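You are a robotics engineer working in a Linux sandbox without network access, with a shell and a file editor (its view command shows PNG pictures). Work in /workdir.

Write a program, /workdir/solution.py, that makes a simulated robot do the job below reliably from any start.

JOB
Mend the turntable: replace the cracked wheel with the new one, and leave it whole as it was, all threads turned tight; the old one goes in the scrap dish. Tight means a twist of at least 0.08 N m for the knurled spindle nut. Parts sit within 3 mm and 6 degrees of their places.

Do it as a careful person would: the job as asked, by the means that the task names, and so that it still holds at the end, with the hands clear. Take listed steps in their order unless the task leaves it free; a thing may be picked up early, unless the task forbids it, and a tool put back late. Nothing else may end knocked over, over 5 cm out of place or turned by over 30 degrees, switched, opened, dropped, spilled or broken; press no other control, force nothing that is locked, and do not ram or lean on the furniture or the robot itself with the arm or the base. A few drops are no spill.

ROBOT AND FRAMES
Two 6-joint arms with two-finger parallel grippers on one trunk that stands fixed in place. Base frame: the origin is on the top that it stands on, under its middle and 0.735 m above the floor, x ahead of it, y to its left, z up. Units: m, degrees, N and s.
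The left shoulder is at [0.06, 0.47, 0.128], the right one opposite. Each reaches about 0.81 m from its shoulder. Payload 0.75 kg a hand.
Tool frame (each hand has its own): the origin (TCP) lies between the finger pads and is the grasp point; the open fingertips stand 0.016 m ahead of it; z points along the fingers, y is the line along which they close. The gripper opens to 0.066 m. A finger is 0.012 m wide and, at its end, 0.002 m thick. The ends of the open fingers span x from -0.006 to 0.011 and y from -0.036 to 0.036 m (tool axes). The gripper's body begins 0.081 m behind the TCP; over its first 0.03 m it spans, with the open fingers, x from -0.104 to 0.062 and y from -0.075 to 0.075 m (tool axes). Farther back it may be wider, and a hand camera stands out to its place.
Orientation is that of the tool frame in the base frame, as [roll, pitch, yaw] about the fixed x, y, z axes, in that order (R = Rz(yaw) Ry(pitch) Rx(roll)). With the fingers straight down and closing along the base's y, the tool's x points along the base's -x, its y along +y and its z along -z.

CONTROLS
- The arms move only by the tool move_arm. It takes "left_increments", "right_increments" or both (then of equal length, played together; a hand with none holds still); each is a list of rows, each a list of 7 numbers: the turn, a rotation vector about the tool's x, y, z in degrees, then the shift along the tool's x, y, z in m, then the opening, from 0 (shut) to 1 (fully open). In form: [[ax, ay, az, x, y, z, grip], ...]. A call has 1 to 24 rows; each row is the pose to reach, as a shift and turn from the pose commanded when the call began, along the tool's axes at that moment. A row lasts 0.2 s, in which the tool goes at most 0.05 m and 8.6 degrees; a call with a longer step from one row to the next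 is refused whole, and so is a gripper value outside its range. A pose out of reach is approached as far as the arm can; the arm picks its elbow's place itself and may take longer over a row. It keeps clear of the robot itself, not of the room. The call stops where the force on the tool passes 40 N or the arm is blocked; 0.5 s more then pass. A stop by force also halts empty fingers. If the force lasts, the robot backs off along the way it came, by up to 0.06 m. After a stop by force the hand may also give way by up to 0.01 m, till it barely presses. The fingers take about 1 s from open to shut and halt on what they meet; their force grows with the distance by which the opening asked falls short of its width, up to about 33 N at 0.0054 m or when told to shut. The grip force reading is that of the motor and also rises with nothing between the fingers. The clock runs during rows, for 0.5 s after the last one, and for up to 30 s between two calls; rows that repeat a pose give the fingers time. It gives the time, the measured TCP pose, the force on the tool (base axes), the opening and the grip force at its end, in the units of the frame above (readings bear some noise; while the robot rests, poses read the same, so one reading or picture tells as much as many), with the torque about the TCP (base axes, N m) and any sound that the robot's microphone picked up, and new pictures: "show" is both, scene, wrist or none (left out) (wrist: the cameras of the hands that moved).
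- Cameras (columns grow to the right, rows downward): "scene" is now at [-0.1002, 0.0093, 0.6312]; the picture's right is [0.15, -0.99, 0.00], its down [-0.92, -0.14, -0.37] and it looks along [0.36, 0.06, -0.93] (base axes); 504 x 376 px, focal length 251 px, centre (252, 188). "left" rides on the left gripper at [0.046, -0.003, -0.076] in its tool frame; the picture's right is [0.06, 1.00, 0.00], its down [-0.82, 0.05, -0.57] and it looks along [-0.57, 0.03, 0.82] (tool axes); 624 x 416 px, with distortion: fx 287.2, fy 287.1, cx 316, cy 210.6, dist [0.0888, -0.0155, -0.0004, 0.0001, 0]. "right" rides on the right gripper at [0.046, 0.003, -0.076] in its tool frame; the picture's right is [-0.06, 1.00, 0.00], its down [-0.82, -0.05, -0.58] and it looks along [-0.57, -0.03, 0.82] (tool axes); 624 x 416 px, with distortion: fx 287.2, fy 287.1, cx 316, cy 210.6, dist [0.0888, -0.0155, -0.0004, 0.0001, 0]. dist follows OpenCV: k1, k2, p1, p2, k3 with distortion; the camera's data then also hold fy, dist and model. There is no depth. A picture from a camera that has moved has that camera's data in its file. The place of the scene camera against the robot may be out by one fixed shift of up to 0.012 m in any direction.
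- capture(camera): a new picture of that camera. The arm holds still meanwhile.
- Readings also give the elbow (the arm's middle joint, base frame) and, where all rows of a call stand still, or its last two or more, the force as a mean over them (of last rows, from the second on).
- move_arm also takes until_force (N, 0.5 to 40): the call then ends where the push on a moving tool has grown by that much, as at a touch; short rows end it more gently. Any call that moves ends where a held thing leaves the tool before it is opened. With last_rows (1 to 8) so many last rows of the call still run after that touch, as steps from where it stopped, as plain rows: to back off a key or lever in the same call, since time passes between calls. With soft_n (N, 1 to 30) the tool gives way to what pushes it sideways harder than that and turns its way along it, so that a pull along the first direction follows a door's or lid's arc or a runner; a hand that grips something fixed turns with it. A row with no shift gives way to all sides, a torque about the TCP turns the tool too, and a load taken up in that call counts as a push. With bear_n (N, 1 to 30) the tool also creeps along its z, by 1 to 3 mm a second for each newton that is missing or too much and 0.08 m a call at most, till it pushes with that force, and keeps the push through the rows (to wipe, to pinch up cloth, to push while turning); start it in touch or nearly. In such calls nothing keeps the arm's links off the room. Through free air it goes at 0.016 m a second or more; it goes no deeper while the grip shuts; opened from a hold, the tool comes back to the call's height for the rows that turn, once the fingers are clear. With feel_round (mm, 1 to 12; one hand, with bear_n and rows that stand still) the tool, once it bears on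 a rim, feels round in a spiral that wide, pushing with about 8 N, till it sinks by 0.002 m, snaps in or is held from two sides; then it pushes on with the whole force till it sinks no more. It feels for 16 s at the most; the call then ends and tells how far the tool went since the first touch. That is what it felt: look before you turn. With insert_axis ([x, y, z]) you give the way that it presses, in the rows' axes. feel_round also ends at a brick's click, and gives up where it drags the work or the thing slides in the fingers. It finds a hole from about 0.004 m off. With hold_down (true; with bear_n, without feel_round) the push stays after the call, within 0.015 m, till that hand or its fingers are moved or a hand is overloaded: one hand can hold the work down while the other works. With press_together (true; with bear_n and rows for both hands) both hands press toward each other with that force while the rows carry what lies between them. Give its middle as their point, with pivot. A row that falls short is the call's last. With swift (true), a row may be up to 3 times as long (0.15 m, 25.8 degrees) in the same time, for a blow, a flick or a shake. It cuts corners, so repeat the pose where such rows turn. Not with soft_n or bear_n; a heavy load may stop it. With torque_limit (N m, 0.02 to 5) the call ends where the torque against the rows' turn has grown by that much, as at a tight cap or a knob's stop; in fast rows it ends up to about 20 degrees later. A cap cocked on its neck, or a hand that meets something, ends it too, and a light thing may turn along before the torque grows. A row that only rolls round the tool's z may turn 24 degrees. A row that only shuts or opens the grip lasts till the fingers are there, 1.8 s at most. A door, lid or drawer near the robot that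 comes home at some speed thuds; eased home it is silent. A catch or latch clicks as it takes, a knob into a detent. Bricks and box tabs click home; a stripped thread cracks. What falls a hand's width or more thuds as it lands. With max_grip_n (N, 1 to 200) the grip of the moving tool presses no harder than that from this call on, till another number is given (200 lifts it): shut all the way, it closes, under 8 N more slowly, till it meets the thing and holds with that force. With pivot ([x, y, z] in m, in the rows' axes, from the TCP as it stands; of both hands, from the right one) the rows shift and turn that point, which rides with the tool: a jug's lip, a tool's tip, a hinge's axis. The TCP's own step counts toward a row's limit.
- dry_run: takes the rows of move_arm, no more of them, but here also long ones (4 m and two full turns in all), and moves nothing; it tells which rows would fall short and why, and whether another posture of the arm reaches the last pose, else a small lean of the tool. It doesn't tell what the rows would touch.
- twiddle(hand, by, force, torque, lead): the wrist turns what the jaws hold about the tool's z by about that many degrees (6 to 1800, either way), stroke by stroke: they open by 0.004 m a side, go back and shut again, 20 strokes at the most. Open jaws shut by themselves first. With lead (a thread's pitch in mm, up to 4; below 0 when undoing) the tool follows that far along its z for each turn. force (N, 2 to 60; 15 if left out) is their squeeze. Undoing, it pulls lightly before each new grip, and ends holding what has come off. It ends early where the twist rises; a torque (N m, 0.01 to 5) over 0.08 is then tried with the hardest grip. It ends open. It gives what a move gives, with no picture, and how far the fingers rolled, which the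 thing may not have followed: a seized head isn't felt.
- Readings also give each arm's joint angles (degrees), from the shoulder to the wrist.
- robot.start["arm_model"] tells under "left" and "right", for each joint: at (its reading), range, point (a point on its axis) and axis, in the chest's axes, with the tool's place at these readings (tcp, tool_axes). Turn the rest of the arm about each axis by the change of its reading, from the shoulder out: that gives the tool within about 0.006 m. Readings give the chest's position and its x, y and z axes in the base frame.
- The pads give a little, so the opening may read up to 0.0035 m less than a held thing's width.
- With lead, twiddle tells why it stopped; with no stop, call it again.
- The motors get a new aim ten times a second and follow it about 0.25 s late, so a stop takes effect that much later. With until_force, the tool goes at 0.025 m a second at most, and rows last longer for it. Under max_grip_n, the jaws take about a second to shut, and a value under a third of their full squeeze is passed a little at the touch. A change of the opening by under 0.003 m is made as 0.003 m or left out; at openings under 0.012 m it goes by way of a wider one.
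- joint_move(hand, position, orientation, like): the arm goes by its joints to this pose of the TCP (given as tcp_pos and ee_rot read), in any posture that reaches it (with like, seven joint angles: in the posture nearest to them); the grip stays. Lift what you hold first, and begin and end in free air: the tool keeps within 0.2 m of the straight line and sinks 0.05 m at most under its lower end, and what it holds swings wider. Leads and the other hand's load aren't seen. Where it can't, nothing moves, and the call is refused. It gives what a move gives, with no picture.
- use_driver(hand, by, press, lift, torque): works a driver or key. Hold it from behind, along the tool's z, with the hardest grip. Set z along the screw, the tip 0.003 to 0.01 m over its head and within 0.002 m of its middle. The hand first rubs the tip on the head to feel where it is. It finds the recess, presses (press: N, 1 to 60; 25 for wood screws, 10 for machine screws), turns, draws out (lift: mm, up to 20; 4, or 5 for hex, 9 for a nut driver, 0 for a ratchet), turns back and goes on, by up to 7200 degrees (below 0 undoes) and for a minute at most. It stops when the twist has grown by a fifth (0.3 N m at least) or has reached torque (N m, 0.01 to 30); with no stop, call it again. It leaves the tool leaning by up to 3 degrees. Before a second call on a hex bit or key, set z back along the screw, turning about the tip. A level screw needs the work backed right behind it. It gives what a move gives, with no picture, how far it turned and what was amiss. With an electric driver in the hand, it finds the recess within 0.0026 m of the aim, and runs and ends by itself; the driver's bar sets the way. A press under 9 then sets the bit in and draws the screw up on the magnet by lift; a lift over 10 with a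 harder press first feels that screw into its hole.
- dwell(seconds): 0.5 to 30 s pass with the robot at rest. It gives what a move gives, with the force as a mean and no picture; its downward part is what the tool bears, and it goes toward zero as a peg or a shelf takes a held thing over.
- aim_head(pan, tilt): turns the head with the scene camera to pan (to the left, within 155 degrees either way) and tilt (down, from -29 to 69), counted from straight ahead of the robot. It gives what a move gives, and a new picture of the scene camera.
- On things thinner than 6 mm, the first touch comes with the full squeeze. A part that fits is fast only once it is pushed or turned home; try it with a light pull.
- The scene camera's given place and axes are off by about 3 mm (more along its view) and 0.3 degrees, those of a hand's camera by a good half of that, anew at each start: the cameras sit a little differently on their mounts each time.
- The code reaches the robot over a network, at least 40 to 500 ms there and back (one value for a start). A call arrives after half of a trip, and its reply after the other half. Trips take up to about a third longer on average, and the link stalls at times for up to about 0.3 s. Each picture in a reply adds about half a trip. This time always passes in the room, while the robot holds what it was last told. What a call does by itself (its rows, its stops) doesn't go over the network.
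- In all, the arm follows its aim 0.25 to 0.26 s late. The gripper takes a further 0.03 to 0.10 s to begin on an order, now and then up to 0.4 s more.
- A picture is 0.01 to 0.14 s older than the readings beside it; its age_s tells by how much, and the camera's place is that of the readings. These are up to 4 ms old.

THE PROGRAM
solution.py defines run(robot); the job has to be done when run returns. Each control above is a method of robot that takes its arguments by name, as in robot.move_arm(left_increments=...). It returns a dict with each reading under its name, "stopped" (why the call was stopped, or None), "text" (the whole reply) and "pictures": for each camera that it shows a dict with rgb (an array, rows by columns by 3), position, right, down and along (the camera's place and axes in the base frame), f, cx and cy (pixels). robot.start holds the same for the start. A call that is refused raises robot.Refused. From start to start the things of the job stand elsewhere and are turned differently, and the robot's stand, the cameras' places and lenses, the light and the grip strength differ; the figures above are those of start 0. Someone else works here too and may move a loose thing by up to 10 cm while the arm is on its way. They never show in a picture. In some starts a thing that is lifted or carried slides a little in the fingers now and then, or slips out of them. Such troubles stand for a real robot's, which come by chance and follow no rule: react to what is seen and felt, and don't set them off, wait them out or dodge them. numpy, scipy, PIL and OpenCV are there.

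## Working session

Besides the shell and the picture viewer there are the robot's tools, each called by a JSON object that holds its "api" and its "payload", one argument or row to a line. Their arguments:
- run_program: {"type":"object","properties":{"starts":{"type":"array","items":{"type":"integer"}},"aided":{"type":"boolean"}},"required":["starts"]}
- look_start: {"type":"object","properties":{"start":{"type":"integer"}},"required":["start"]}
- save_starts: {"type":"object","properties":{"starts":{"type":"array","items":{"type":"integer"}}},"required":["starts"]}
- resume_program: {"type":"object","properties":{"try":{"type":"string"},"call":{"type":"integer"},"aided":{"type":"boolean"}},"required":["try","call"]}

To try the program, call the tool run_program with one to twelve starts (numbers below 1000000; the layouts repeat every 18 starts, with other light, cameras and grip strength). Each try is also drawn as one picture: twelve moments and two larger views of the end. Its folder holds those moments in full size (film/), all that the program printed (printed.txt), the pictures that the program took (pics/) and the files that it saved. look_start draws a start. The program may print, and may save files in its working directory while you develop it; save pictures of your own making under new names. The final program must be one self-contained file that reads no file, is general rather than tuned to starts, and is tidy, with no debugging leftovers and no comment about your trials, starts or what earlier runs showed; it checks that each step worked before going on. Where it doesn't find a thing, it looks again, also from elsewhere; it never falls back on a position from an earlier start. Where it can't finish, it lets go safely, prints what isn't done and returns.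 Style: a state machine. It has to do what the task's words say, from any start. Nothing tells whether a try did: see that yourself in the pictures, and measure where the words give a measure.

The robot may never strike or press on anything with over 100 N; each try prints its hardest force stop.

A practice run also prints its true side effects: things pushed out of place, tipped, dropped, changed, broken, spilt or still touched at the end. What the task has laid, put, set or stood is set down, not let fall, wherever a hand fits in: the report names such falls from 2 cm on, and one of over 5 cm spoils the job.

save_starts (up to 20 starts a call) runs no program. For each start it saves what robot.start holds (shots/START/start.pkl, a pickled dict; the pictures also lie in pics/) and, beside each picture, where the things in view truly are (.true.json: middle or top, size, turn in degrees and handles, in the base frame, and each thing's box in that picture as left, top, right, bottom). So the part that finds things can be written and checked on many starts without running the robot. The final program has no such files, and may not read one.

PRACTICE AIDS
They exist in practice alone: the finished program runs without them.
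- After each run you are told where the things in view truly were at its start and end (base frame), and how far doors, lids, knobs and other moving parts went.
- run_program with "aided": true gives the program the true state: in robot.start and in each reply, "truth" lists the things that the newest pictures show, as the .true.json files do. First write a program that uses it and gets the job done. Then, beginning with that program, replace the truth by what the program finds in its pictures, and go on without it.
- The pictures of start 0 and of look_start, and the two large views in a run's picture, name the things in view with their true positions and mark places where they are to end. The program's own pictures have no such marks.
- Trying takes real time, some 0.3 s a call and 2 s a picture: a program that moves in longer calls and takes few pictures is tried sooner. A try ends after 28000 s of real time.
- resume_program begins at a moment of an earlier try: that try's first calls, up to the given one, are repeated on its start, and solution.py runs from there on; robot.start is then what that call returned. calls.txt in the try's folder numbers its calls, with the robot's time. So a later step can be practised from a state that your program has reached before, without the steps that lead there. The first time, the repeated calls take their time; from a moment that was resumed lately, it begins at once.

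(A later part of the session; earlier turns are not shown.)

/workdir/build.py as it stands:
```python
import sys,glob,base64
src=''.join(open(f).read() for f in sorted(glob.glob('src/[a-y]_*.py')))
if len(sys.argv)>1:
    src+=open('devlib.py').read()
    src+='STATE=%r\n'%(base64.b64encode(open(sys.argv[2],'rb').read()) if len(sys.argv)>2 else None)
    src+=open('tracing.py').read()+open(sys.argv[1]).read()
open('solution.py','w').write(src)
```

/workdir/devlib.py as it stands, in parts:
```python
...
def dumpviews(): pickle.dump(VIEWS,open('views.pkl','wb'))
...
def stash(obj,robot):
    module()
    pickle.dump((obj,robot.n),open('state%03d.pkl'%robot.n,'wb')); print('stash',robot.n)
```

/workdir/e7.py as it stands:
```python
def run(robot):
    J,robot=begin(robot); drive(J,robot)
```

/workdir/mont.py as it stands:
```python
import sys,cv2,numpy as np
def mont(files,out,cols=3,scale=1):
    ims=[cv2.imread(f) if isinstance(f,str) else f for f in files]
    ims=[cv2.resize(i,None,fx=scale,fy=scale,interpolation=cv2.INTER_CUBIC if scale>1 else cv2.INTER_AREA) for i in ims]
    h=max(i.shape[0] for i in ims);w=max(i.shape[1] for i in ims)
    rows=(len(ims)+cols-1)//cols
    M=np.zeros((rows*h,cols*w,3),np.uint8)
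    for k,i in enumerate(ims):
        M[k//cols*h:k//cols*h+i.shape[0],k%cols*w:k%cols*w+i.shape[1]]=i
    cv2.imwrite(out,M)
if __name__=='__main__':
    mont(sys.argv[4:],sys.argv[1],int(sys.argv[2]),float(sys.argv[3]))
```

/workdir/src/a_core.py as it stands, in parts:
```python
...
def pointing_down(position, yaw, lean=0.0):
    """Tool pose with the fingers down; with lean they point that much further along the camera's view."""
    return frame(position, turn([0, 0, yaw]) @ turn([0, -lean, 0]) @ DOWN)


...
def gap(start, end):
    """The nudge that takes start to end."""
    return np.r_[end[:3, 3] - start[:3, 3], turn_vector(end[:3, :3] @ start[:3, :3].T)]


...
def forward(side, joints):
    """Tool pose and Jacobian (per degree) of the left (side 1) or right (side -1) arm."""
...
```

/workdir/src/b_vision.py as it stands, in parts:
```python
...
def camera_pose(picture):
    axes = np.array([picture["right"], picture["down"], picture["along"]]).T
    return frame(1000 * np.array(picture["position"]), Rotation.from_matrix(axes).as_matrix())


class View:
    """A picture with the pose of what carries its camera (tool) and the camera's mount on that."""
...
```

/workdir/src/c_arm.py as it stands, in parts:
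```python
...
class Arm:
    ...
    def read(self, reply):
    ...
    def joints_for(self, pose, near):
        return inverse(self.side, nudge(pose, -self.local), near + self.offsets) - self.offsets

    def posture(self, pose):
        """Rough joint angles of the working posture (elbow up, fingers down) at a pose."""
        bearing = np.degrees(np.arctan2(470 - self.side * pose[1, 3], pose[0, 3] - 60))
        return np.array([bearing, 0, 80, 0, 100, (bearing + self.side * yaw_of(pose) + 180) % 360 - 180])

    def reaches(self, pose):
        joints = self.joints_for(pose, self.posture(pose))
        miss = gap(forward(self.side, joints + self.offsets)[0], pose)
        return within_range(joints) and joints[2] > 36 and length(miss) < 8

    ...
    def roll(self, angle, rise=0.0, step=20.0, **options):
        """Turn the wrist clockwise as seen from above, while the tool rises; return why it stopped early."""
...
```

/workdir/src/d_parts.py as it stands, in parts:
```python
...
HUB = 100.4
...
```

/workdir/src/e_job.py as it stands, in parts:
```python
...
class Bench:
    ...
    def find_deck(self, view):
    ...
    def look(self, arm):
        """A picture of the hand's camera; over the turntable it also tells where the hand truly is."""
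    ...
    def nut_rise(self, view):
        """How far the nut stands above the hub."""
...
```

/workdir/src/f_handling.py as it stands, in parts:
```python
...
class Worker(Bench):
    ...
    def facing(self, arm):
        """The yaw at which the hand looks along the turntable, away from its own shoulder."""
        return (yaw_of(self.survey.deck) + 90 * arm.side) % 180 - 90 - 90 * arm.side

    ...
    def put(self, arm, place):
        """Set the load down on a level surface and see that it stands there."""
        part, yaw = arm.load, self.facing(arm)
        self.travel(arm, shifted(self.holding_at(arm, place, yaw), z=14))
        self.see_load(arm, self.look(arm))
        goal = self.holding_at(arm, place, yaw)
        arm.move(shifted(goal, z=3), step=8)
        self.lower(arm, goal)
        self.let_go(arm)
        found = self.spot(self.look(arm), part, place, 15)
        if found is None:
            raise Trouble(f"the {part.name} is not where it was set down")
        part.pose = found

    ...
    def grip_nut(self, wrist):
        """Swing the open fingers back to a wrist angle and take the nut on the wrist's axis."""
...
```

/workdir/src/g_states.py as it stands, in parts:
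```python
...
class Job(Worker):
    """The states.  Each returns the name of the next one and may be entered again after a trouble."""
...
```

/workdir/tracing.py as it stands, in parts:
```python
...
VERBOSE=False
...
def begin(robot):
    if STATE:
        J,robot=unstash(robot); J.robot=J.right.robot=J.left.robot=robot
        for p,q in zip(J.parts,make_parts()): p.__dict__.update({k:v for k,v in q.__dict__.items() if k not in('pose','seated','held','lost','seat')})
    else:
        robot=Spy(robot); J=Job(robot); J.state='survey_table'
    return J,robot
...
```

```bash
Worker.pulled=lambda J,part,pull,got,arm: (part is J.clip and part.seated or pull>5.6) and print('     pull %.1f got %.1f Fz %.1f'%(pull,got,arm.force[2]))
def begin(robot):
    if STATE:
        J,robot=unstash(robot); J.robot=J.right.robot=J.left.robot=robot
        for p,q in zip(J.parts,make_parts()): p.__dict__.update({k:v for k,v in q.__dict__.items() if k not in('pose','seated','held','lost','seat')})
    else:
        robot=Spy(robot); J=Job(robot); J.state='survey_table'
    return J,robot
def drive(J,robot,until=None):
    fails=0
    try:
        while J.state!=until and J.state:
            print('==',J.state,'%.0fs'%robot.last['time_s']); stash(J,robot)
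            try: J.state=getattr(J,J.state)(); fails=0
            except (Trouble,robot.Refused) as e:
                print('TROUBLE #%d'%robot.n,J.state,e); fails+=1
                if fails>2: print('GIVE UP'); return
                J.recover()
        stash(J,robot); print('DONE')
    finally: dumpviews()
E
python3 build.py e7.py && python3 -c "
import ast;ast.parse(open('solution.py').read())" && cat > t13.py <<'E'
from dv import *
import time
class R: pass
for s in range(18):
    r=R(); r.start=pickle.load(open(f'shots/{s}/start.pkl','rb')); J=Job(r); p=r.start['pictures']['scene']; v=View(p,camera_pose(p))
    J.find_deck(v); J.dish=J.find_dish(v,upright([150,100,4]),400); sc=J.seen[0]; J.new.pose,_=v.scan(J.new.shape,upright([200,150,12]),300,3)
    o=[]
    for part in (J.weight,J.nut,J.platter,J.clip,J.old):
        part.seated=False; part.pose=J.spare_place(part)
    for arm,part in ((J.right,J.weight),(J.right,J.nut),(J.right,J.platter),(J.right,J.clip),(J.right,J.old),(J.left,J.old),(J.left,J.new)):
        g=J.clear_grasp(arm,part,part.pose); about=J.obstacles(part); pts=carry(g,hand_outline(min(part.width+ROOM,66)))[:,None]
        cl=np.maximum(np.linalg.norm(pts[...,:2]-about[:,:2],axis=2)-about[:,2],pts[...,2]-about[:,3]).min()
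        o.append('%3.0f/%2.0f/%2.0f'%((yaw_of(g)-J.facing(arm)),np.degrees(np.arccos(min(1,-g[2,2]))),cl))
    print(s,'%.0f %.0f'%(J.facing(J.right),J.facing(J.left)),'dish %.2f'%sc,J.dish[:2,3],*o,[len(list(J.lookouts(a,q.pose[:3,3]))) for a,q in ((J.right,J.weight),(J.right,J.nut),(J.right,J.platter),(J.right,J.clip),(J.left,J.old),(J.left,J.new))])
E
python3 t13.py
```

```text
0 12 -168 dish 0.97 [  2. 196.]   0/ 0/38   0/ 0/21   0/ 0/56   0/ 0/ 7   0/ 0/ 2  60/10/ 4   0/ 0/59 [5, 5, 5, 5, 3, 5]
1 173 -7 dish 0.95 [ 30. 212.]   0/ 0/24   0/ 0/20   0/ 0/13   0/ 0/ 7   0/ 0/ 2 -60/10/ 4   0/ 0/59 [5, 5, 5, 5, 2, 5]
2 173 -7 dish 0.88 [ 30. 216.]   0/ 0/24   0/ 0/20   0/ 0/13   0/ 0/ 7   0/ 0/ 2  -0/ 0/ 2  -0/ 0/87 [5, 5, 5, 5, 5, 5]
3 171 -9 dish 0.98 [ 66. 180.]   0/ 0/22   0/ 0/20   0/ 0/11   0/ 0/ 7   0/ 0/ 2  -0/ 0/ 2  -0/ 0/59 [5, 5, 5, 5, 5, 5]
4 179 -1 dish 0.99 [ 18. 176.]   0/ 0/29   0/ 0/22 -340/ 0/ 3   0/ 0/ 7   0/ 0/ 2   0/ 0/ 2   0/ 0/99 [5, 4, 4, 5, 4, 5]
5 176 -4 dish 0.95 [ 38. 208.]   0/ 0/26   0/ 0/21 -340/ 0/ 7   0/ 0/ 7   0/ 0/ 2   0/ 0/ 2   0/ 0/59 [5, 5, 4, 5, 5, 5]
6 1 -179 dish 0.99 [  6. 168.]   0/ 0/36   0/ 0/15   0/ 0/61   0/ 0/ 7   0/ 0/ 2  90/25/ 6   0/ 0/125 [5, 5, 5, 5, 1, 5]
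7 180 -0 dish 0.97 [ 38. 188.]   0/ 0/30   0/ 0/22 -340/ 0/ 2   0/ 0/ 7   0/ 0/ 2   0/ 0/ 2   0/ 0/61 [5, 4, 4, 5, 5, 5]
8 3 -177 dish 0.90 [ 38. 196.]   0/ 0/36   0/ 0/24   0/ 0/61   0/ 0/ 7   0/ 0/ 2  -0/ 0/ 2  -0/ 0/52 [5, 5, 5, 5, 5, 5]
9 178 -2 dish 0.98 [ 34. 184.]   0/ 0/28   0/ 0/22 -340/ 0/ 4   0/ 0/ 7   0/ 0/ 2  -0/ 0/ 2  -0/ 0/85 [5, 5, 4, 5, 3, 5]
10 174 -6 dish 0.96 [ 18. 180.]   0/ 0/25   0/ 0/21   0/ 0/14   0/ 0/ 7   0/ 0/ 2   0/ 0/ 2   0/ 0/58 [5, 5, 5, 5, 5, 5]
11 13 -167 dish 0.95 [ 34. 168.]  -0/ 0/39  -0/ 0/21  -0/ 0/56  -0/ 0/ 7  -0/ 0/ 2  60/ 5/ 8   0/ 0/53 [5, 5, 5, 5, 4, 5]
12 166 -14 dish 0.95 [ 18. 188.]   0/ 0/20   0/ 0/19   0/ 0/ 8   0/ 0/ 7   0/ 0/ 2 -90/15/ 8   0/ 0/97 [5, 5, 5, 5, 3, 5]
13 179 -1 dish 0.96 [ 26. 220.]   0/ 0/29   0/ 0/22 -340/ 0/ 3   0/ 0/ 7   0/ 0/ 2 -60/10/ 4  -0/ 0/69 [5, 5, 4, 5, 2, 5]
14 180 -0 dish 0.92 [ 10. 136.]   0/ 0/30   0/ 0/22 -340/ 0/ 2   0/ 0/ 7   0/ 0/ 2   0/ 0/ 2   0/ 0/42 [5, 4, 4, 5, 5, 5]
15 179 -1 dish 0.98 [ 26. 232.]   0/ 0/29   0/ 0/22 -340/ 0/ 3   0/ 0/ 7   0/ 0/ 2  -0/ 0/ 2  -0/ 0/100 [5, 5, 4, 5, 5, 5]
16 10 -170 dish 0.90 [ 18. 192.]  -0/ 0/38  -0/ 0/21  -0/ 0/57  -0/ 0/ 7  -0/ 0/ 2  60/10/ 4   0/ 0/59 [5, 5, 5, 5, 4, 5]
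17 15 -165 dish 0.99 [ 18. 204.]  -0/ 0/39  -0/ 0/ 6  -0/ 0/54  -0/ 0/ 7  -0/ 0/ 2  90/15/ 8   0/ 0/97 [5, 5, 5, 5, 3, 5]
```

```bash
cd /workdir && sed -i 's/return (yaw_of(self.survey.deck) + 90 \* arm.side) % 180 - 90 - 90 \* arm.side/return yaw_of(self.survey.deck) % 180 - (180 if arm is self.left else 0)/' src/f_handling.py && python3 t13.py
```

```text
0 102 -78 dish 0.97 [  2. 196.]   0/ 0/55   0/ 0/39   0/ 0/42   0/ 0/30   0/ 0/12   0/ 5/14   0/ 0/57 [5, 5, 5, 5, 2, 5]
1 83 -97 dish 0.95 [ 30. 212.]   0/ 0/33   0/ 0/44   0/ 0/48   0/ 0/30   0/ 0/12   0/10/11   0/ 0/34 [5, 5, 5, 5, 2, 5]
2 83 -97 dish 0.88 [ 30. 216.]   0/ 0/37   0/ 0/40   0/ 0/48   0/ 0/30   0/ 0/12   0/ 0/14   0/ 0/59 [5, 5, 5, 5, 5, 5]
3 81 -99 dish 0.98 [ 66. 180.]   0/ 0/35   0/ 0/43   0/ 0/45   0/ 0/30   0/ 0/12   0/ 0/14   0/ 0/43 [5, 5, 4, 5, 5, 5]
4 89 -91 dish 0.99 [ 18. 176.]   0/ 0/45   0/ 0/47   0/ 0/48   0/ 0/30   0/ 0/12   0/ 0/14   0/ 0/67 [5, 5, 5, 5, 4, 5]
5 86 -94 dish 0.95 [ 38. 208.]   0/ 0/40   0/ 0/37   0/ 0/50   0/ 0/30   0/ 0/12   0/ 0/14   0/ 0/48 [5, 5, 5, 5, 5, 5]
6 91 -89 dish 0.99 [  6. 168.]   0/ 0/23  20/ 0/27   0/ 0/47   0/ 0/30   0/ 0/12  -0/25/ 6  -0/ 0/103 [5, 5, 5, 5, 1, 5]
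7 90 -90 dish 0.97 [ 38. 188.]   0/ 0/46   0/ 0/47   0/ 0/47   0/ 0/30   0/ 0/12   0/ 0/14   0/ 0/59 [5, 5, 5, 5, 5, 5]
8 93 -87 dish 0.90 [ 38. 196.]   0/ 0/49   0/ 0/47   0/ 0/45   0/ 0/30   0/ 0/12   0/ 0/14   0/ 0/32 [5, 5, 5, 5, 4, 5]
9 88 -92 dish 0.98 [ 34. 184.]   0/ 0/28   0/ 0/31   0/ 0/48   0/ 0/30   0/ 0/12   0/ 0/14   0/ 0/59 [5, 5, 5, 5, 4, 5]
10 84 -96 dish 0.96 [ 18. 180.]   0/ 0/39   0/ 0/45   0/ 0/50   0/ 0/30   0/ 0/12   0/ 0/14   0/ 0/33 [5, 5, 5, 5, 5, 5]
11 103 -77 dish 0.95 [ 34. 168.]   0/ 0/55   0/ 0/45   0/ 0/42   0/ 0/30   0/ 0/12   0/ 5/14   0/ 0/33 [5, 5, 5, 5, 2, 5]
12 76 -104 dish 0.95 [ 18. 188.]   0/ 0/23   0/ 0/39   0/ 0/40   0/ 0/30   0/ 0/12  -0/15/ 8  -0/ 0/66 [5, 5, 4, 5, 2, 5]
13 89 -91 dish 0.96 [ 26. 220.]   0/ 0/34   0/ 0/45   0/ 0/48   0/ 0/30   0/ 0/12   0/10/11   0/ 0/59 [5, 5, 5, 5, 3, 5]
14 90 -90 dish 0.92 [ 10. 136.]   0/ 0/46   0/ 0/47   0/ 0/47   0/ 0/30   0/ 0/12   0/ 0/14   0/ 0/22 [5, 5, 5, 5, 5, 5]
15 89 -91 dish 0.98 [ 26. 232.]   0/ 0/45   0/ 0/47   0/ 0/48   0/ 0/30   0/ 0/12   0/ 0/14   0/ 0/68 [5, 5, 5, 5, 5, 5]
16 100 -80 dish 0.90 [ 18. 192.]   0/ 0/54   0/ 0/47   0/ 0/42   0/ 0/30   0/ 0/12   0/10/11   0/ 0/52 [5, 5, 5, 5, 2, 5]
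17 105 -75 dish 0.99 [ 18. 204.]   0/ 0/55   0/ 0/39   0/ 0/42   0/ 0/30   0/ 0/12   0/15/ 8   0/ 0/66 [5, 5, 5, 5, 2, 5]
```

```bash
cd /workdir && cat > t14.py <<'E'
from dv import *
class R: pass
r=R(); r.start=pickle.load(open('shots/6/start.pkl','rb')); J=Job(r); p=r.start['pictures']['scene']; v=View(p,camera_pose(p)); J.find_deck(v)
a=J.right
for x,y in ((-5,-195),(0,-280),(-5,-196)):
    P=pointing_down([x,y,145],J.facing(a)); j=a.joints_for(P,a.posture(P)); print(j,gap(forward(-1,j)[0],P),a.reaches(P))
bad=0;n=0
for x in range(-40,340,20):
  for y in range(-560,0,20):
    if np.hypot(x-60,y+470)<170: continue
    for yaw in (50,90,130):
      P=pointing_down([x,y,145],yaw); n+=1
      if not a.reaches(P):
        j=a.joints_for(P,a.posture(P))
        if j[2]>36 or j[2]<0: bad+=1; print(x,y,yaw,j) if bad<12 else 0
print(bad,n)
E
python3 t14.py
```

```text
[103.3  -11.95 119.24   0.    72.72  12.75] [-0.  0.  0. -0. -0. -0.] True
[107.53 -28.57 133.1   -0.    75.47  16.98] [-0.  0.  0. -0. -0.  0.] True
[103.35 -12.14 119.42   0.    72.72  12.8 ] [-0.  0.  0. -0. -0. -0.] True
0 1098
```

```bash
cd /workdir && sed -i 's/        part, yaw = arm.load, self.facing(arm)$/        part = arm.load\n        yaw = yaw_of(self.clear_grasp(arm, part, place))/' src/f_handling.py && python3 build.py e7.py
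```

```text
(no output)
```

{"api": "run_program", "payload": {
  "starts": [0,2,3,12]
}}

```text
start 0: the program ran to its end; ended at 213 s after 121 calls; force stops 0; side effects: turntable nut is still touched; picture: runs/027_start0/film.png
truly, at the start (base frame, m): turntable middle [0.194, -0.124, 0.054], turned 102.0 degrees; new wheel middle [0.25, 0.163, 0.017], turned 80.0 degrees; platter middle [0.201, -0.158, 0.08], turned 102.0 degrees; record weight middle [0.201, -0.158, 0.117], turned 102.0 degrees; turntable scrap top [0.0, 0.194, 0.004], turned 73.0 degrees; spares tray middle [0.222, 0.203, 0.006], turned 80.0 degrees
truly, at the end (base frame, m): turntable middle [0.195, -0.127, 0.054], turned 102.0 degrees; new wheel middle [0.25, 0.163, 0.017], turned 80.0 degrees; platter middle [0.202, -0.161, 0.08], turned 102.0 degrees; record weight middle [-0.005, -0.28, 0.017], turned 102.0 degrees; knurled spindle nut middle [0.201, -0.161, 0.12], turned -101.0 degrees; turntable scrap top [0.0, 0.194, 0.004], turned 73.0 degrees; spares tray middle [0.222, 0.203, 0.006], turned 80.0 degrees; scrap dish middle [0.0, 0.194, 0.011], turned 73.0 degrees; turntable leaflet middle [-0.192, -0.088, 0.133], turned 93.0 degrees
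8 ([204.6, -156.2, 100.1], [0.1, -0.0, 100.1])
     width 28.8 #19 yaw 101 lean 0
  #22 v6 r 0.99 [-0.2 -0.6  0.9 -0.   0.  -0. ] deck [ 204.2 -156.4]
     load record weight 0.89 [-0.1 -0.   0.3  0.  -0. ] at [ 2.6 -0.  36.6]
  #25 v7 r
     load record weight 0.81 [-0.2 -0.1  0.4  0.   0. ] at [ 2.4 -0.1 37. ]
     lowered 0.5 [ 1.  -2.  18.3]
  #32 v8 r
     spot record weight 0.80 0.91 ([-0.4, -279.3, -0.2], [-79.6, 224.9, -0.2])
== undo_nut 56s
stash 32
  #34 v9 r 0.91 [ 0.5  0.8 -1.3 -0.2  0.   0. ] deck [ 204.5 -156.2]
     spot spindle nut 0.92 0.97 ([204.5, -156.2, 100.7], [-0.0, 0.0, 100.7])
  #41 v10 r 0.76 [-0.1  0.1  0.7  0.1 -0.2  0. ] deck [ 204.2 -156.8]
     rise 1.48 0.90
  #46 v11 r 0.78 [ 0.1  0.2 -0.   0.   0.  -0. ] deck [ 204.1 -157.1]
     rise 2.49 0.84
  #52 v12 r 0.75 [ 0.2  0.3  0.3 -0.1  0.   0. ] deck [ 203.5 -158.1]
     rise 3.04 0.92
  #57 v13 r 0.76 [ 0.   0.2  0.1 -0.   0.   0. ] deck [ 203.4 -158.5]
     rise 4.12 0.96
  #63 v14 r 0.78 [ 0.2  0.1 -0.4 -0.  -0.  -0. ] deck [ 203.  -158.8]
     rise 4.80 0.90
  #69 v15 r 0.78 [-0.   0.   0.2  0.1  0.   0. ] deck [ 203.1 -158.7]
     rise 5.46 0.96
  #74 v16 r 0.82 [-0.   0.1 -0.2 -0.1 -0.  -0. ] deck [ 203.2 -159. ]
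     rise 6.27 0.94
  #76 v17 r 0.79 [ 0.1  0.2  0.1 -0.  -0.  -0.1] deck [ 203.1 -159.1]
     rise 6.44 0.90
  #84 v18 r 0.84 [ 0.  -0.   0.1  0.1 -0.1  0. ] deck [ 203.3 -159. ]
     rise 10.07 0.69
  #86 v19 r 0.91 [-0.1 -0.1  0.2 -0.1  0.1 -0.2] deck [ 203.3 -158.9]
     rise 10.07 0.10
TROUBLE #86 undo_nut the nut is not seen on the spindle
== undo_nut 167s
stash 92
  #95 v20 r 0.89 [-0.2 -0.5 -0.7  0.1  0.2  0.1] deck [ 203.3 -158.7]
     spot spindle nut 0.91 0.88 ([203.4, -159.2, 108.0], [-0.5, 0.0, 108.0])
#101 184s stopped in row 7 (right hand): the held thing left the tool; the commanded pose is now the r p [ 193.62 -156.66  130.85] yaw 26.0 z [-1.44  0.12] w 0.0 F [0.3 4.7 3.6] Tz 0.03
  #102 v21 r 0.59 [-1.2  0.5  0.6 -0.1  0.  -0. ] deck [ 203.3 -158.7]
     rise 10.90 0.00
TROUBLE #102 undo_nut the nut is not seen on the spindle
== undo_nut 193s
stash 108
  #110 v22 r 0.90 [-0.9  0.2  0.5 -0.  -0.  -0.1] deck [ 204.9 -158.6]
     spot spindle nut 0.88 0.82 ([205.4, -159.6, 109.1], [-1.1, -0.3, 109.1])
  #119 v23 r 0.85 [ 0.2  0.3  0.  -0.  -0.2  0. ] deck [ 204.7 -159.1]
     rise 10.37 0.66
  #121 v24 r 1.00 [-0.   0.1  0.2 -0.1 -0.  -0.1] deck [ 204.8 -159.2]
     rise 10.37 0.06
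TROUBLE #121 undo_nut the nut is not seen on the spindle
GIVE UP

start 2: the program ran to its end; ended at 213 s after 132 calls; force stops 0; side effects: turntable nut is still touched; picture: runs/027_start2/film.png
truly, at the start (base frame, m): turntable middle [0.192, -0.041, 0.054], turned 83.0 degrees; new wheel middle [0.248, 0.254, 0.017], turned 93.0 degrees; platter middle [0.188, -0.076, 0.08], turned 83.0 degrees; record weight middle [0.188, -0.076, 0.117], turned 83.0 degrees; turntable scrap top [0.031, 0.213, 0.004], turned 87.0 degrees; spares tray middle [0.211, 0.287, 0.006], turned 93.0 degrees; scrap dish middle [0.031, 0.213, 0.011], turned 87.0 degrees
truly, at the end (base frame, m): turntable middle [0.191, -0.044, 0.054], turned 82.0 degrees; new wheel middle [0.248, 0.254, 0.017], turned 93.0 degrees; platter middle [0.187, -0.079, 0.08], turned 82.0 degrees; record weight middle [-0.001, -0.281, 0.017], turned 82.0 degrees; knurled spindle nut middle [0.186, -0.08, 0.116], turned -159.0 degrees; turntable scrap top [0.031, 0.213, 0.004], turned 87.0 degrees; spares tray middle [0.211, 0.287, 0.006], turned 93.0 degrees; scrap dish middle [0.031, 0.213, 0.011], turned 87.0 degrees; turntable leaflet middle [-0.184, 0.007, 0.133], turned 95.0 degrees
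.8 -0.2  0.1 -0.1  0.1] deck [186.9 -72.6]
  #14 v4 r 0.95 [ 1.8 -1.   0.7 -0.2  0.1  0.2] deck [187.5 -72.8]
== remove_weight 29s
stash 14
  #16 v5 r 0.89 [-0.   0.4 -0.5  0.2  0.  -0.2] deck [187.7 -72.4]
     spot record weight 0.91 0.92 ([187.7, -72.4, 100.3], [0.0, -0.0, 100.3])
     width 28.8 #19 yaw 83 lean 0
  #22 v6 r 1.00 [-0.  -0.3  0.3 -0.1  0.   0. ] deck [187.6 -72.5]
     load record weight 0.81 [ 2.2  0.1  1.8 -0.3  5.8] at [ 4.2  0.1 38. ]
  #25 v7 r
     load record weight 0.72 [-0.4 -0.2  0.8 -0.  -0. ] at [ 3.8 -0.1 38.8]
     lowered 0.7 [  7.8 -10.8  13.2]
  #32 v8 r
     spot record weight 0.82 0.87 ([0.4, -279.5, 2.1], [-229.4, 159.0, 2.1])
== undo_nut 53s
stash 32
  #34 v9 r 0.91 [-0.1  0.3  0.   0.  -0.  -0. ] deck [187.6 -72.5]
     spot spindle nut 0.94 0.97 ([187.5, -72.4, 100.5], [0.1, 0.1, 100.5])
  #43 v10 r 0.94 [ 0.2  0.1  0.  -0.3 -0.2  0.1] deck [187.3 -72.9]
     rise 1.48 0.76
  #49 v11 r 0.94 [ 0.   0.  -0.  -0.  -0.1  0. ] deck [187.4 -72.9]
     rise 2.43 0.84
  #56 v12 r 0.94 [-0.1  0.  -0.1 -0.  -0.  -0. ] deck [187.5 -72.9]
     rise 3.28 0.82
  #62 v13 r 0.94 [ 0.1  0.3  0.   0.1  0.1 -0. ] deck [187.3 -73.4]
     rise 4.08 0.92
  #68 v14 r 0.99 [-0.  -0.1 -0.1 -0.1 -0.  -0. ] deck [187.4 -73.3]
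     rise 5.03 0.82
  #74 v15 r 0.94 [0.  0.1 0.2 0.1 0.1 0. ] deck [187.3 -73.5]
     rise 5.70 0.90
  #80 v16 r 0.95 [ 0.  0. -0. -0. -0. -0.] deck [187.3 -73.5]
     rise 6.55 0.86
  #82 v17 r 0.96 [ 0.2  1.1 -0.1  0.  -0.  -0. ] deck [187.1 -74.2]
     rise 6.73 0.86
  #90 v18 r 0.99 [-0.1  0.   0.2  0.   0.   0. ] deck [187.2 -74.2]
     rise 9.62 0.55
  #92 v19 r 0.96 [-0.   0.  -0.2 -0.1  0.  -0.2] deck [187.1 -74.3]
     rise 9.62 0.25
TROUBLE #92 undo_nut the nut is not seen on the spindle
== undo_nut 162s
stash 98
  #101 v20 r 0.89 [-0.2 -0.3 -0.1  0.3  0.2 -0.1] deck [187.2 -73.9]
     spot spindle nut 0.94 0.81 ([187.0, -74.5, 108.1], [-0.6, 0.2, 108.1])
  #111 v21 r 0.99 [ 0.3  0.1  0.  -0.3 -0.3  0.1] deck [187.  -74.4]
     rise 10.75 0.65
  #113 v22 r 0.98 [-0.1  0.   0.9  0.1 -0.  -0.1] deck [187.1 -74.3]
     rise 10.75 0.15
TROUBLE #113 undo_nut the nut is not seen on the spindle
== undo_nut 192s
stash 119
  #122 v23 r 0.89 [-0.  -0.7 -0.9  0.2  0.3 -0.1] deck [187.1 -74.1]
     spot spindle nut 0.92 0.81 ([186.9, -74.7, 108.4], [-0.6, 0.1, 108.4])
  #132 v24 r 0.99 [ 0.4  0.4  0.  -0.3 -0.2  0.1] deck [186.9 -74.8]
     rise 11.59 0.29
TROUBLE #132 undo_nut the nut is not seen on the spindle
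GIVE UP

start 3: the program ran to its end; ended at 696 s after 450 calls; force stops 0; side effects: none; picture: runs/027_start3/film.png
truly, at the start (base frame, m): turntable middle [0.213, -0.07, 0.054], turned 81.0 degrees; new wheel middle [0.264, 0.187, 0.017], turned 88.0 degrees; platter middle [0.208, -0.104, 0.08], turned 81.0 degrees; record weight middle [0.208, -0.104, 0.117], turned 81.0 degrees; turntable scrap top [0.069, 0.175, 0.004], turned 96.0 degrees; spares tray middle [0.23, 0.223, 0.006], turned 88.0 degrees; scrap dish middle [0.069, 0.175, 0.011], turned 96.0 degrees
truly, at the end (base frame, m): turntable middle [0.204, -0.042, 0.054], turned 76.0 degrees; new wheel middle [0.249, -0.051, 0.064], turned 84.0 degrees; platter middle [0.195, -0.076, 0.08], turned 75.0 degrees; record weight middle [0.008, -0.282, 0.017], turned 80.0 degrees; axle clip middle [0.249, -0.051, 0.074], turned 76.0 degrees; knurled spindle nut middle [0.195, -0.076, 0.106], turned -102.0 degrees; cracked wheel middle [0.067, 0.173, 0.009], turned 80.0 degrees; turntable scrap top [0.069, 0.175, 0.004], turned 96.0 degrees; spares tray middle [0.23, 0.223, 0.006], turned 88.0 degrees; scrap dish middle [0.069, 0.175, 0.011], turned 96.0 degrees; turntable leaflet middle [-0.19, -0.105, 0.133], turned 96.0 degrees
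d platter 0.80 [ 0.3  0.2  0.4 -0.1 -0.2] at [ 2.4  0.2 46. ]
  #316 v58 r
     load platter 0.79 [-0. -0.  0. -0. -0.] at [ 2.4  0.2 46. ]
     on #322 [ 0.09  0.91 20.01] [0.5 1.1 2.3]
     lowered -0.8 [ 3.6  6.2 13.3]
  #330 v59 r 0.81 [ 0.1  0.   0.5 -0.2 -0.   0. ] deck [ 203.9 -113.1]
     spot platter 0.99 0.77 ([203.9, -113.1, 60.4], [-0.0, 0.0, 60.4])
== start_nut 491s
stash 330
  #332 v60 r
     spot spindle nut 0.71 0.81 ([-2.6, -199.0, 0.2], [-121.3, 187.9, 0.2])
     width 20.6 #335 yaw 80 lean 0
  #338 v61 r
     load spindle nut 0.76 [ 0.5 -0.2  0.4 -0.  -0. ] at [ 0.7 -0.2 18.6]
  #342 v62 r 0.77 [ 0.4  0.2 -0.1  0.1  0.1  0. ] deck [ 203.6 -113.2]
     load spindle nut 0.60 [-0.2 -0.1  0.4  0.  -0. ] at [ 0.5 -0.3 19. ]
     on #345 [-0.02 -0.36  5.9 ] [ 2.8  6.4 15.4]
  #347 v63 r 0.69 [-0.1  0.1 -0.2  0.5 -0.  -0.1] deck [ 203.9 -113.1]
     rise 5.65 0.86
  #349 v64 r 0.65 [ 0.1  0.  -0.4 -0.1  0.1  0.1] deck [ 203.7 -113.2]
     rise 5.75 0.80
== tighten_nut 523s
stash 350
  #356 v65 r 0.69 [ 0.   0.1  0.4  0.1 -0.2 -0. ] deck [ 203.9 -113.1]
     rise 4.95 0.88
  #368 v66 r 0.65 [-0.1  0.1  0.  -0.   0.1  0. ] deck [ 204.  -113.3]
     rise 4.22 0.78
  #378 v67 r 0.66 [ 0.  -0.2 -0.1 -0.1 -0.1 -0. ] deck [ 204. -113.]
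     rise 3.63 0.73
  #387 v68 r 0.68 [ 0.   0.1  0.3 -0.   0.1 -0. ] deck [ 203.8 -113.2]
     rise 2.47 0.76
  #393 v69 r 0.65 [ 0.   0.   0.   0.1 -0.   0. ] deck [ 203.8 -113.2]
     rise 1.78 0.69
  #399 v70 r 0.65 [-0.  -0.1 -0.3 -0.1 -0.1 -0. ] deck [ 203.9 -113.1]
     rise 0.99 0.61
  #407 v71 r 0.84 [-0.2 -0.2  0.4 -0.3 -0.1  0.1] deck [ 204.4 -113. ]
     rise 0.93 0.66
  #413 v72 r 0.87 [-0.   0.  -0.2 -0.   0.  -0. ] deck [ 204.4 -113. ]
     rise 1.18 0.66
#418 644s stopped in row 15 (right hand): the held thing left the tool; the commanded pose is now th r p [ 191.47 -115.2   120.93] yaw 1.1 z [-1.47 -0.52] w 0.0 F [-1.3 -2.5 -1.3] Tz -0.08
  #419 v73 r 0.25 [-0.1 -0.1 -0.9 -0.1  0.1  0. ] deck [ 204.4 -113. ]
     rise 1.18 0.00
TROUBLE #419 tighten_nut the nut is not seen on the spindle
== tighten_nut 653s
stash 425
  #427 v74 r 0.83 [-0.4 -0.6  0.2 -0.2  0.1 -0. ] deck [ 205.3 -111.9]
     spot spindle nut 0.94 0.92 ([205.9, -111.7, 100.5], [0.2, -0.5, 100.5])
  #437 v75 r 0.41 [-0.1  0.4 -0.5  0.1 -0.1 -0. ] deck [ 205.3 -111.9]
     rise 2.74 0.61
TROUBLE #442 tighten_nut something is in the way of the right hand
== tighten_nut 689s
stash 448
TROUBLE #450 tighten_nut the right arm fell short
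GIVE UP

start 12: the program ran to its end; ended at 328 s after 197 calls; force stops 0; side effects: turntable clip is still touched; picture: runs/027_start12/film.png
truly, at the start (base frame, m): turntable middle [0.206, -0.15, 0.054], turned 76.0 degrees; new wheel middle [0.262, 0.154, 0.017], turned 95.0 degrees; platter middle [0.198, -0.184, 0.08], turned 76.0 degrees; record weight middle [0.198, -0.184, 0.117], turned 76.0 degrees; turntable scrap top [0.013, 0.187, 0.004], turned 79.0 degrees; spares tray middle [0.224, 0.186, 0.006], turned 95.0 degrees
truly, at the end (base frame, m): turntable middle [0.203, -0.162, 0.057], turned 73.0 degrees; new wheel middle [0.262, 0.154, 0.017], turned 95.0 degrees; platter middle [0.265, -0.469, 0.02], turned 76.0 degrees; record weight middle [0.004, -0.284, 0.017], turned 76.0 degrees; axle clip middle [0.247, -0.173, 0.078], turned 64.0 degrees; knurled spindle nut middle [-0.005, -0.2, 0.006], turned 179.0 degrees; cracked wheel middle [0.247, -0.173, 0.068], turned 73.0 degrees; turntable scrap top [0.013, 0.187, 0.004], turned 79.0 degrees; spares tray middle [0.224, 0.186, 0.006], turned 95.0 degrees; scrap dish middle [0.013, 0.187, 0.011], turned 79.0 degrees
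 8.08 0.58
  #107 v19 r 0.97 [-0.   0.1  0.2  0.  -0.  -0.3] deck [ 198.  -185.3]
     rise 13.08 0.71
== remove_nut 196s
stash 108
  #112 v20 r
     load spindle nut 0.72 [ 1.   0.1 -1.3 -0.   0. ] at [-0.3 -0.  18.9]
     lowered -1.3 [-0.3  5.7 19.1]
  #120 v21 r
     spot spindle nut 0.71 0.85 ([-5.5, -192.7, -0.7], [-61.4, 194.2, -0.7])
== remove_platter 216s
stash 120
  #122 v22 r 0.89 [-0.4 -0.6 -1.1 -0.1  0.1 -0.1] deck [ 198.  -185.2]
     spot platter 1.00 0.92 ([198.0, -185.2, 60.4], [-0.0, 0.0, 60.4])
     width 37.6 #128 yaw 75 lean 0
  #131 v23 r
     load platter 0.90 [ 0.   0.1  1.3 -0.   0.2] at [ 2.9  0.1 46.3]
  #134 v24 r
     load platter 1.00 [-0. -0.  0. -0. -0.] at [ 2.9  0.  46.3]
     lowered 0.5 [ 2.4 -2.3 19.5]
  #141 v25 r
     spot platter 1.00 1.00 ([266.1, -470.1, 1.1], [-256.4, -141.7, 1.1])
== remove_clip 251s
stash 141
  #143 v26 r 0.90 [-0.9 -0.7  0.9  0.2  0.1  0.1] deck [ 197.5 -185.6]
     spot axle clip 0.92 1.00 ([252.5, -162.2, 68.1], [37.2, -46.8, 68.1])
     width 15.0 #146 yaw 75 lean 0
     pull 4.0 got 1.0 Fz -13.7
     pull 5.5 got 1.0 Fz -16.3
     pull 7.0 got 1.9 Fz -17.7
     pull 8.5 got 2.2 Fz -21.8
     pull 10.0 got 3.2 Fz -21.8
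     pull 11.5 got 3.7 Fz -23.3
     pull 13.0 got 4.0 Fz -22.0
     pull 14.5 got 4.2 Fz -24.0
     pull 16.0 got 5.6 Fz -25.0
TROUBLE #155 remove_clip the axle clip does not come off
== remove_clip 282s
stash 161
  #163 v27 r 0.86 [-0.3  1.   0.1  0.1 -0.1  0. ] deck [ 196.8 -187. ]
     spot axle clip 0.93 1.00 ([252.2, -164.5, 68.1], [37.2, -46.8, 68.1])
     width 15.0 #167 yaw 74 lean 0
     pull 4.0 got 0.4 Fz -15.9
     pull 5.5 got 0.8 Fz -18.1
     pull 7.0 got 1.9 Fz -18.5
     pull 8.5 got 3.2 Fz -21.5
     pull 10.0 got 3.9 Fz -21.7
     pull 11.5 got 5.2 Fz -21.1
     pull 13.0 got 5.5 Fz -16.3
     pull 14.5 got 5.9 Fz -19.4
     pull 16.0 got 7.0 Fz -24.1
TROUBLE #176 remove_clip the axle clip does not come off
== remove_clip 309s
stash 182
  #184 v28 r 0.86 [ 0.4  0.5 -0.  -0.2 -0.3  0. ] deck [ 196.1 -188. ]
     spot axle clip 0.93 1.00 ([251.7, -166.0, 68.2], [37.2, -46.8, 68.2])
     width 15.0 #188 yaw 74 lean 0
     pull 4.0 got 0.9 Fz -18.6
     pull 5.5 got 0.9 Fz -19.1
     pull 7.0 got 2.1 Fz -18.6
     pull 8.5 got 2.9 Fz -22.4
     pull 10.0 got 3.2 Fz -22.7
     pull 11.5 got 3.7 Fz -23.3
     pull 13.0 got 4.3 Fz -24.4
     pull 14.5 got 4.9 Fz -24.4
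     pull 16.0 got 5.4 Fz -25.3
TROUBLE #197 remove_clip the axle clip does not come off
GIVE UP
```

```bash
cd /workdir && grep -v "^  #\|stash\|rise" runs/027_start3/printed.txt | sed -n 14,95p | cut -c1-150; ls runs/027_start3/film
```

```text
== undo_nut 171s
     spot spindle nut 0.92 0.58 ([203.2, -109.5, 109.2], [-0.7, 0.3, 109.2])
== remove_nut 194s
     load spindle nut 0.85 [-1.3 -0.   1.3  0.   0. ] at [-1.7 -0.3 23. ]
     lowered -0.6 [ 0.6  0.9 19.7]
     spot spindle nut 0.71 0.84 ([-5.5, -194.8, 0.2], [-122.5, 189.6, 0.2])
== remove_platter 212s
     spot platter 0.99 0.76 ([203.3, -108.7, 60.4], [-0.0, 0.0, 60.4])
     width 37.6 #136 yaw 79 lean 0
     load platter 0.75 [-0.1 -0.   0.5 -0.   0.2] at [ 2.7 -0.  47. ]
     load platter 0.82 [ 0.   0.   0.   0.1 -0. ] at [ 2.7 -0.  47. ]
     lowered 0.5 [-6.6  1.1 20.3]
     spot platter 0.92 0.79 ([264.3, -469.3, 1.5], [-343.6, -125.6, 1.5])
== remove_clip 243s
     spot axle clip 0.89 0.87 ([256.0, -81.5, 68.5], [36.8, -46.8, 68.5])
     width 15.0 #156 yaw 79 lean 0
     SOUND #157 ['heard: pop'] Fz -9
     pull 4.0 got 5.3 Fz -9.2
     load axle clip 0.48 [-0.6 -0.2  1.5 -0.  -0. ] at [ 1.9 -0.2 20. ]
     load axle clip 0.53 [-0.6 -0.   1.   0.  -0. ] at [ 1.2 -0.2 21. ]
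     lowered -2.7 [ 5.3  4.8 15.4]
     spot axle clip 0.85 0.70 ([194.5, -159.7, 51.4], [-49.7, 0.1, 51.5])
== remove_old_wheel 271s
     spot cracked wheel 0.65 0.58 ([255.7, -82.6, 58.0], [37.3, -46.7, 58.0])
     width 42.8 #177 yaw 80 lean 0
     load cracked wheel 0.64 [-0.4 -0.2 -0.9  0.   0. ] at [ 2.3 -0.2 16.8]
     load cracked wheel 0.85 [ 0.  0.  0.  0. -0.] at [ 2.3 -0.2 16.8]
     lowered -1.7 [0.5 6.5 9.6]
     spot cracked wheel 0.64 0.55 ([209.1, -34.7, 51.3], [77.3, 7.6, 51.3])
== scrap_old_wheel 300s
     spot cracked wheel 0.78 0.91 ([210.3, -36.7, 51.8], [76.9, 7.5, 51.8])
     width 42.8 #203 yaw -100 lean 0
     load cracked wheel 0.88 [ 0.1  0.  -0.7  0.   0. ] at [ 1.5  0.  19.7]
     dish 0.97 (array([ 66., 168.,   4.]), np.float64(96.00000000000001))
     load cracked wheel 0.91 [ 0.2  0.  -0.4 -0.   0.1] at [ 1.7  0.1 19.3]
     lowered 1.3 [ 0.6 -0.8 14.6]
     spot cracked wheel 0.85 0.97 ([66.3, 168.3, 5.6], [253.6, 184.9, 5.6])
== fetch_new_wheel 337s
     spot new wheel 0.88 0.99 ([266.5, 182.2, 12.9], [302.2, -9.7, 12.9])
     spot new wheel 0.87 0.96 ([266.2, 182.6, 12.5], [302.6, -9.4, 12.6])
     width 42.3 #225 yaw -100 lean 0
     load new wheel 0.95 [-1.2  0.   0.2 -0.   0. ] at [ 2.7  0.  18.5]
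     load new wheel 1.00 [-0.1 -0.   0.1 -0.   0. ] at [ 2.6 -0.  18.7]
     lowered -0.5 [  5.  -17.7  13.9]
     spot new wheel 0.96 1.00 ([211.7, -38.0, 51.5], [75.7, 5.5, 51.5])
== fit_new_wheel 374s
     spot new wheel 0.97 0.90 ([211.7, -37.1, 50.8], [76.5, 5.8, 50.8])
     width 42.3 #248 yaw 80 lean 0
     load new wheel 0.88 [ 0.  -0.2  0.   0.   0. ] at [ 3.2 -0.2 17.6]
     load new wheel 0.77 [-0. -0.  0.  0.  0.] at [ 3.2 -0.2 17.6]
     on #264 [-0.26  0.05 10.86] [0.5 0.9 6. ]
     lowered -1.3 [ -6.7 -12.1  -0.6]
     spot new wheel 0.96 0.82 ([256.9, -85.0, 57.7], [36.9, -46.9, 57.7])
== fit_clip 411s
     spot axle clip 0.84 0.70 ([195.5, -161.8, 51.2], [-49.5, 0.1, 51.2])
     width 15.0 #281 yaw 80 lean 0
     load axle clip 0.57 [-0.5 -0.2  1.2 -0.  -0. ] at [ 2.1 -0.2 18.7]
     load axle clip 0.48 [ 0.6 -0.2 -1.4  0.   0. ] at [ 2.7 -0.4 17.4]
     on #289 [ 0.1  -0.45  2.96] [-1.5 -3.4  3.3]
== press_clip 440s
     spot axle clip 0.78 0.80 ([257.0, -84.8, 69.3], [37.3, -46.9, 69.3])
     SOUND #300 ['heard: snap'] Fz 20
     spot axle clip 0.78 0.87 ([256.7, -85.2, 68.3], [36.9, -46.9, 68.3])
== fit_platter 450s
     spot platter 0.96 0.77 ([259.9, -470.1, 0.1], [-341.4, -118.4, 0.1])
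     width 37.6 #310 yaw 80 lean 0
     load platter 0.80 [ 0.3  0.2  0.4 -0.1 -0.2] at [ 2.4  0.2 46. ]
     load platter 0.79 [-0. -0.  0. -0. -0.] at [ 2.4  0.2 46. ]
     on #322 [ 0.09  0.91 20.01] [0.5 1.1 2.3]
     lowered -0.8 [ 3.6  6.2 13.3]
     spot platter 0.99 0.77 ([203.9, -113.1, 60.4], [-0.0, 0.0, 60.4])
== start_nut 491s
     spot spindle nut 0.71 0.81 ([-2.6, -199.0, 0.2], [-121.3, 187.9, 0.2])
     width 20.6 #335 yaw 80 lean 0
     load spindle nut 0.76 [ 0.5 -0.2  0.4 -0.  -0. ] at [ 0.7 -0.2 18.6]
     load spindle nut 0.60 [-0.2 -0.1  0.4  0.  -0. ] at [ 0.5 -0.3 19. ]
     on #345 [-0.02 -0.36  5.9 ] [ 2.8  6.4 15.4]
== tighten_nut 523s
#418 644s stopped in row 15 (right hand): the held thing left the tool; the commanded pose is now th r p [ 191.47 -115.2   120.93] yaw 1.1 z [-1.47 -0
TROUBLE #419 tighten_nut the nut is not seen on the spindle
== tighten_nut 653s
     spot spindle nut 0.94 0.92 ([205.9, -111.7, 100.5], [0.2, -0.5, 100.5])
00_0s.png
01_24s.png
02_65s.png
03_91s.png
04_117s.png
05_170s.png
06_217s.png
07_306s.png
08_381s.png
09_470s.png
10_646s.png
11_696s.png
```

View /workdir/runs/027_start3/film.png

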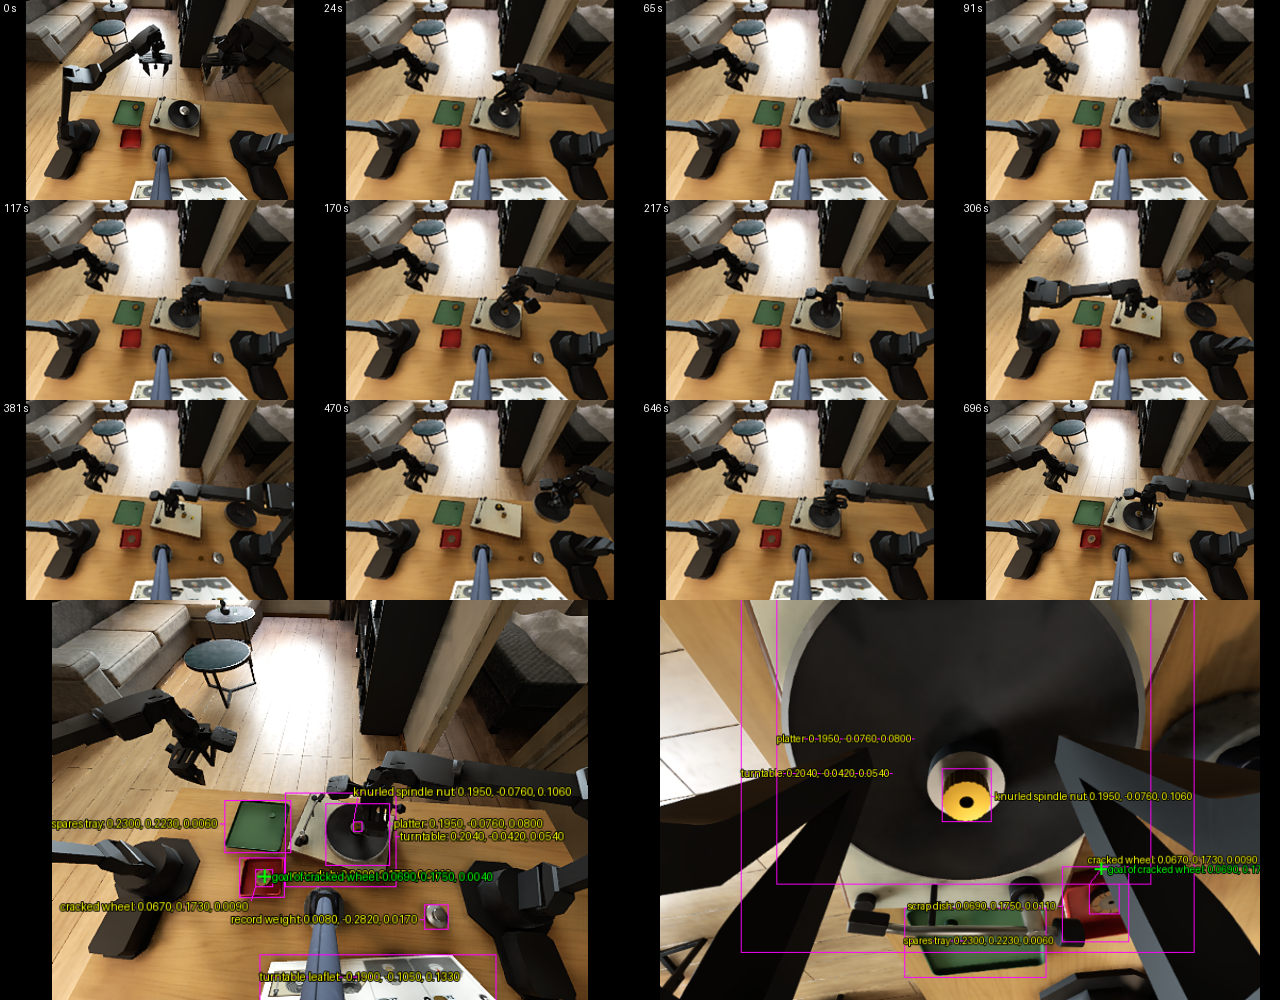

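```bash
cd /workdir && cat > e9.py <<'E'
def run(robot):
    global VERBOSE
    J,robot=begin(robot); arm=J.right; nut=J.nut
    def stroke(angle,step,limit):
        J.grip_nut(-angle/2); t0=arm.torque[2]; a=arm.joints[5]
        st=arm.roll(angle,rise=-angle/360,step=step,**({'torque_limit':limit} if limit else {}))
        tz=[arm.torque[2]]
        for k in range(3): arm.read(robot.dwell(seconds=0.5)); tz.append(arm.torque[2])
        t=[t for t in robot.last['truth'] if 'nut' in t['name']]
        r=J.nut_rise(J.look(arm)); t=[t for t in robot.last['truth'] if 'nut' in t['name']]
        print('STROKE #%d'%robot.n,angle,step,limit,'stop' if st else '-','turned %.1f'%(arm.joints[5]-a),'Tz0',t0,np.array(tz),'F',arm.force,'w %.1f'%arm.width,'grasp',robot.last['right_grasp_force'],'true yaw',t[0]['yaw'],t[0]['centre'])
        return t
    try:
        for lim,step in ((0.02,20),(0.04,20),(0.06,20),(0.02,5),(0.04,5)): t=stroke(300,step,lim)
        print(t)
        while nut.seat[2]-HUB>1.3: stroke(300 if nut.seat[2]-HUB>1.7 else 150,20,None)
        stash(J,robot)
        for k in range(3): stroke(40,4,None)
        for lim in (0.03,0.05,0.07,0.09): stroke(30,2,lim)
    finally: dumpviews()
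E
python3 build.py e9.py runs/027_start3/state350.pkl
```

```text
(no output)
```

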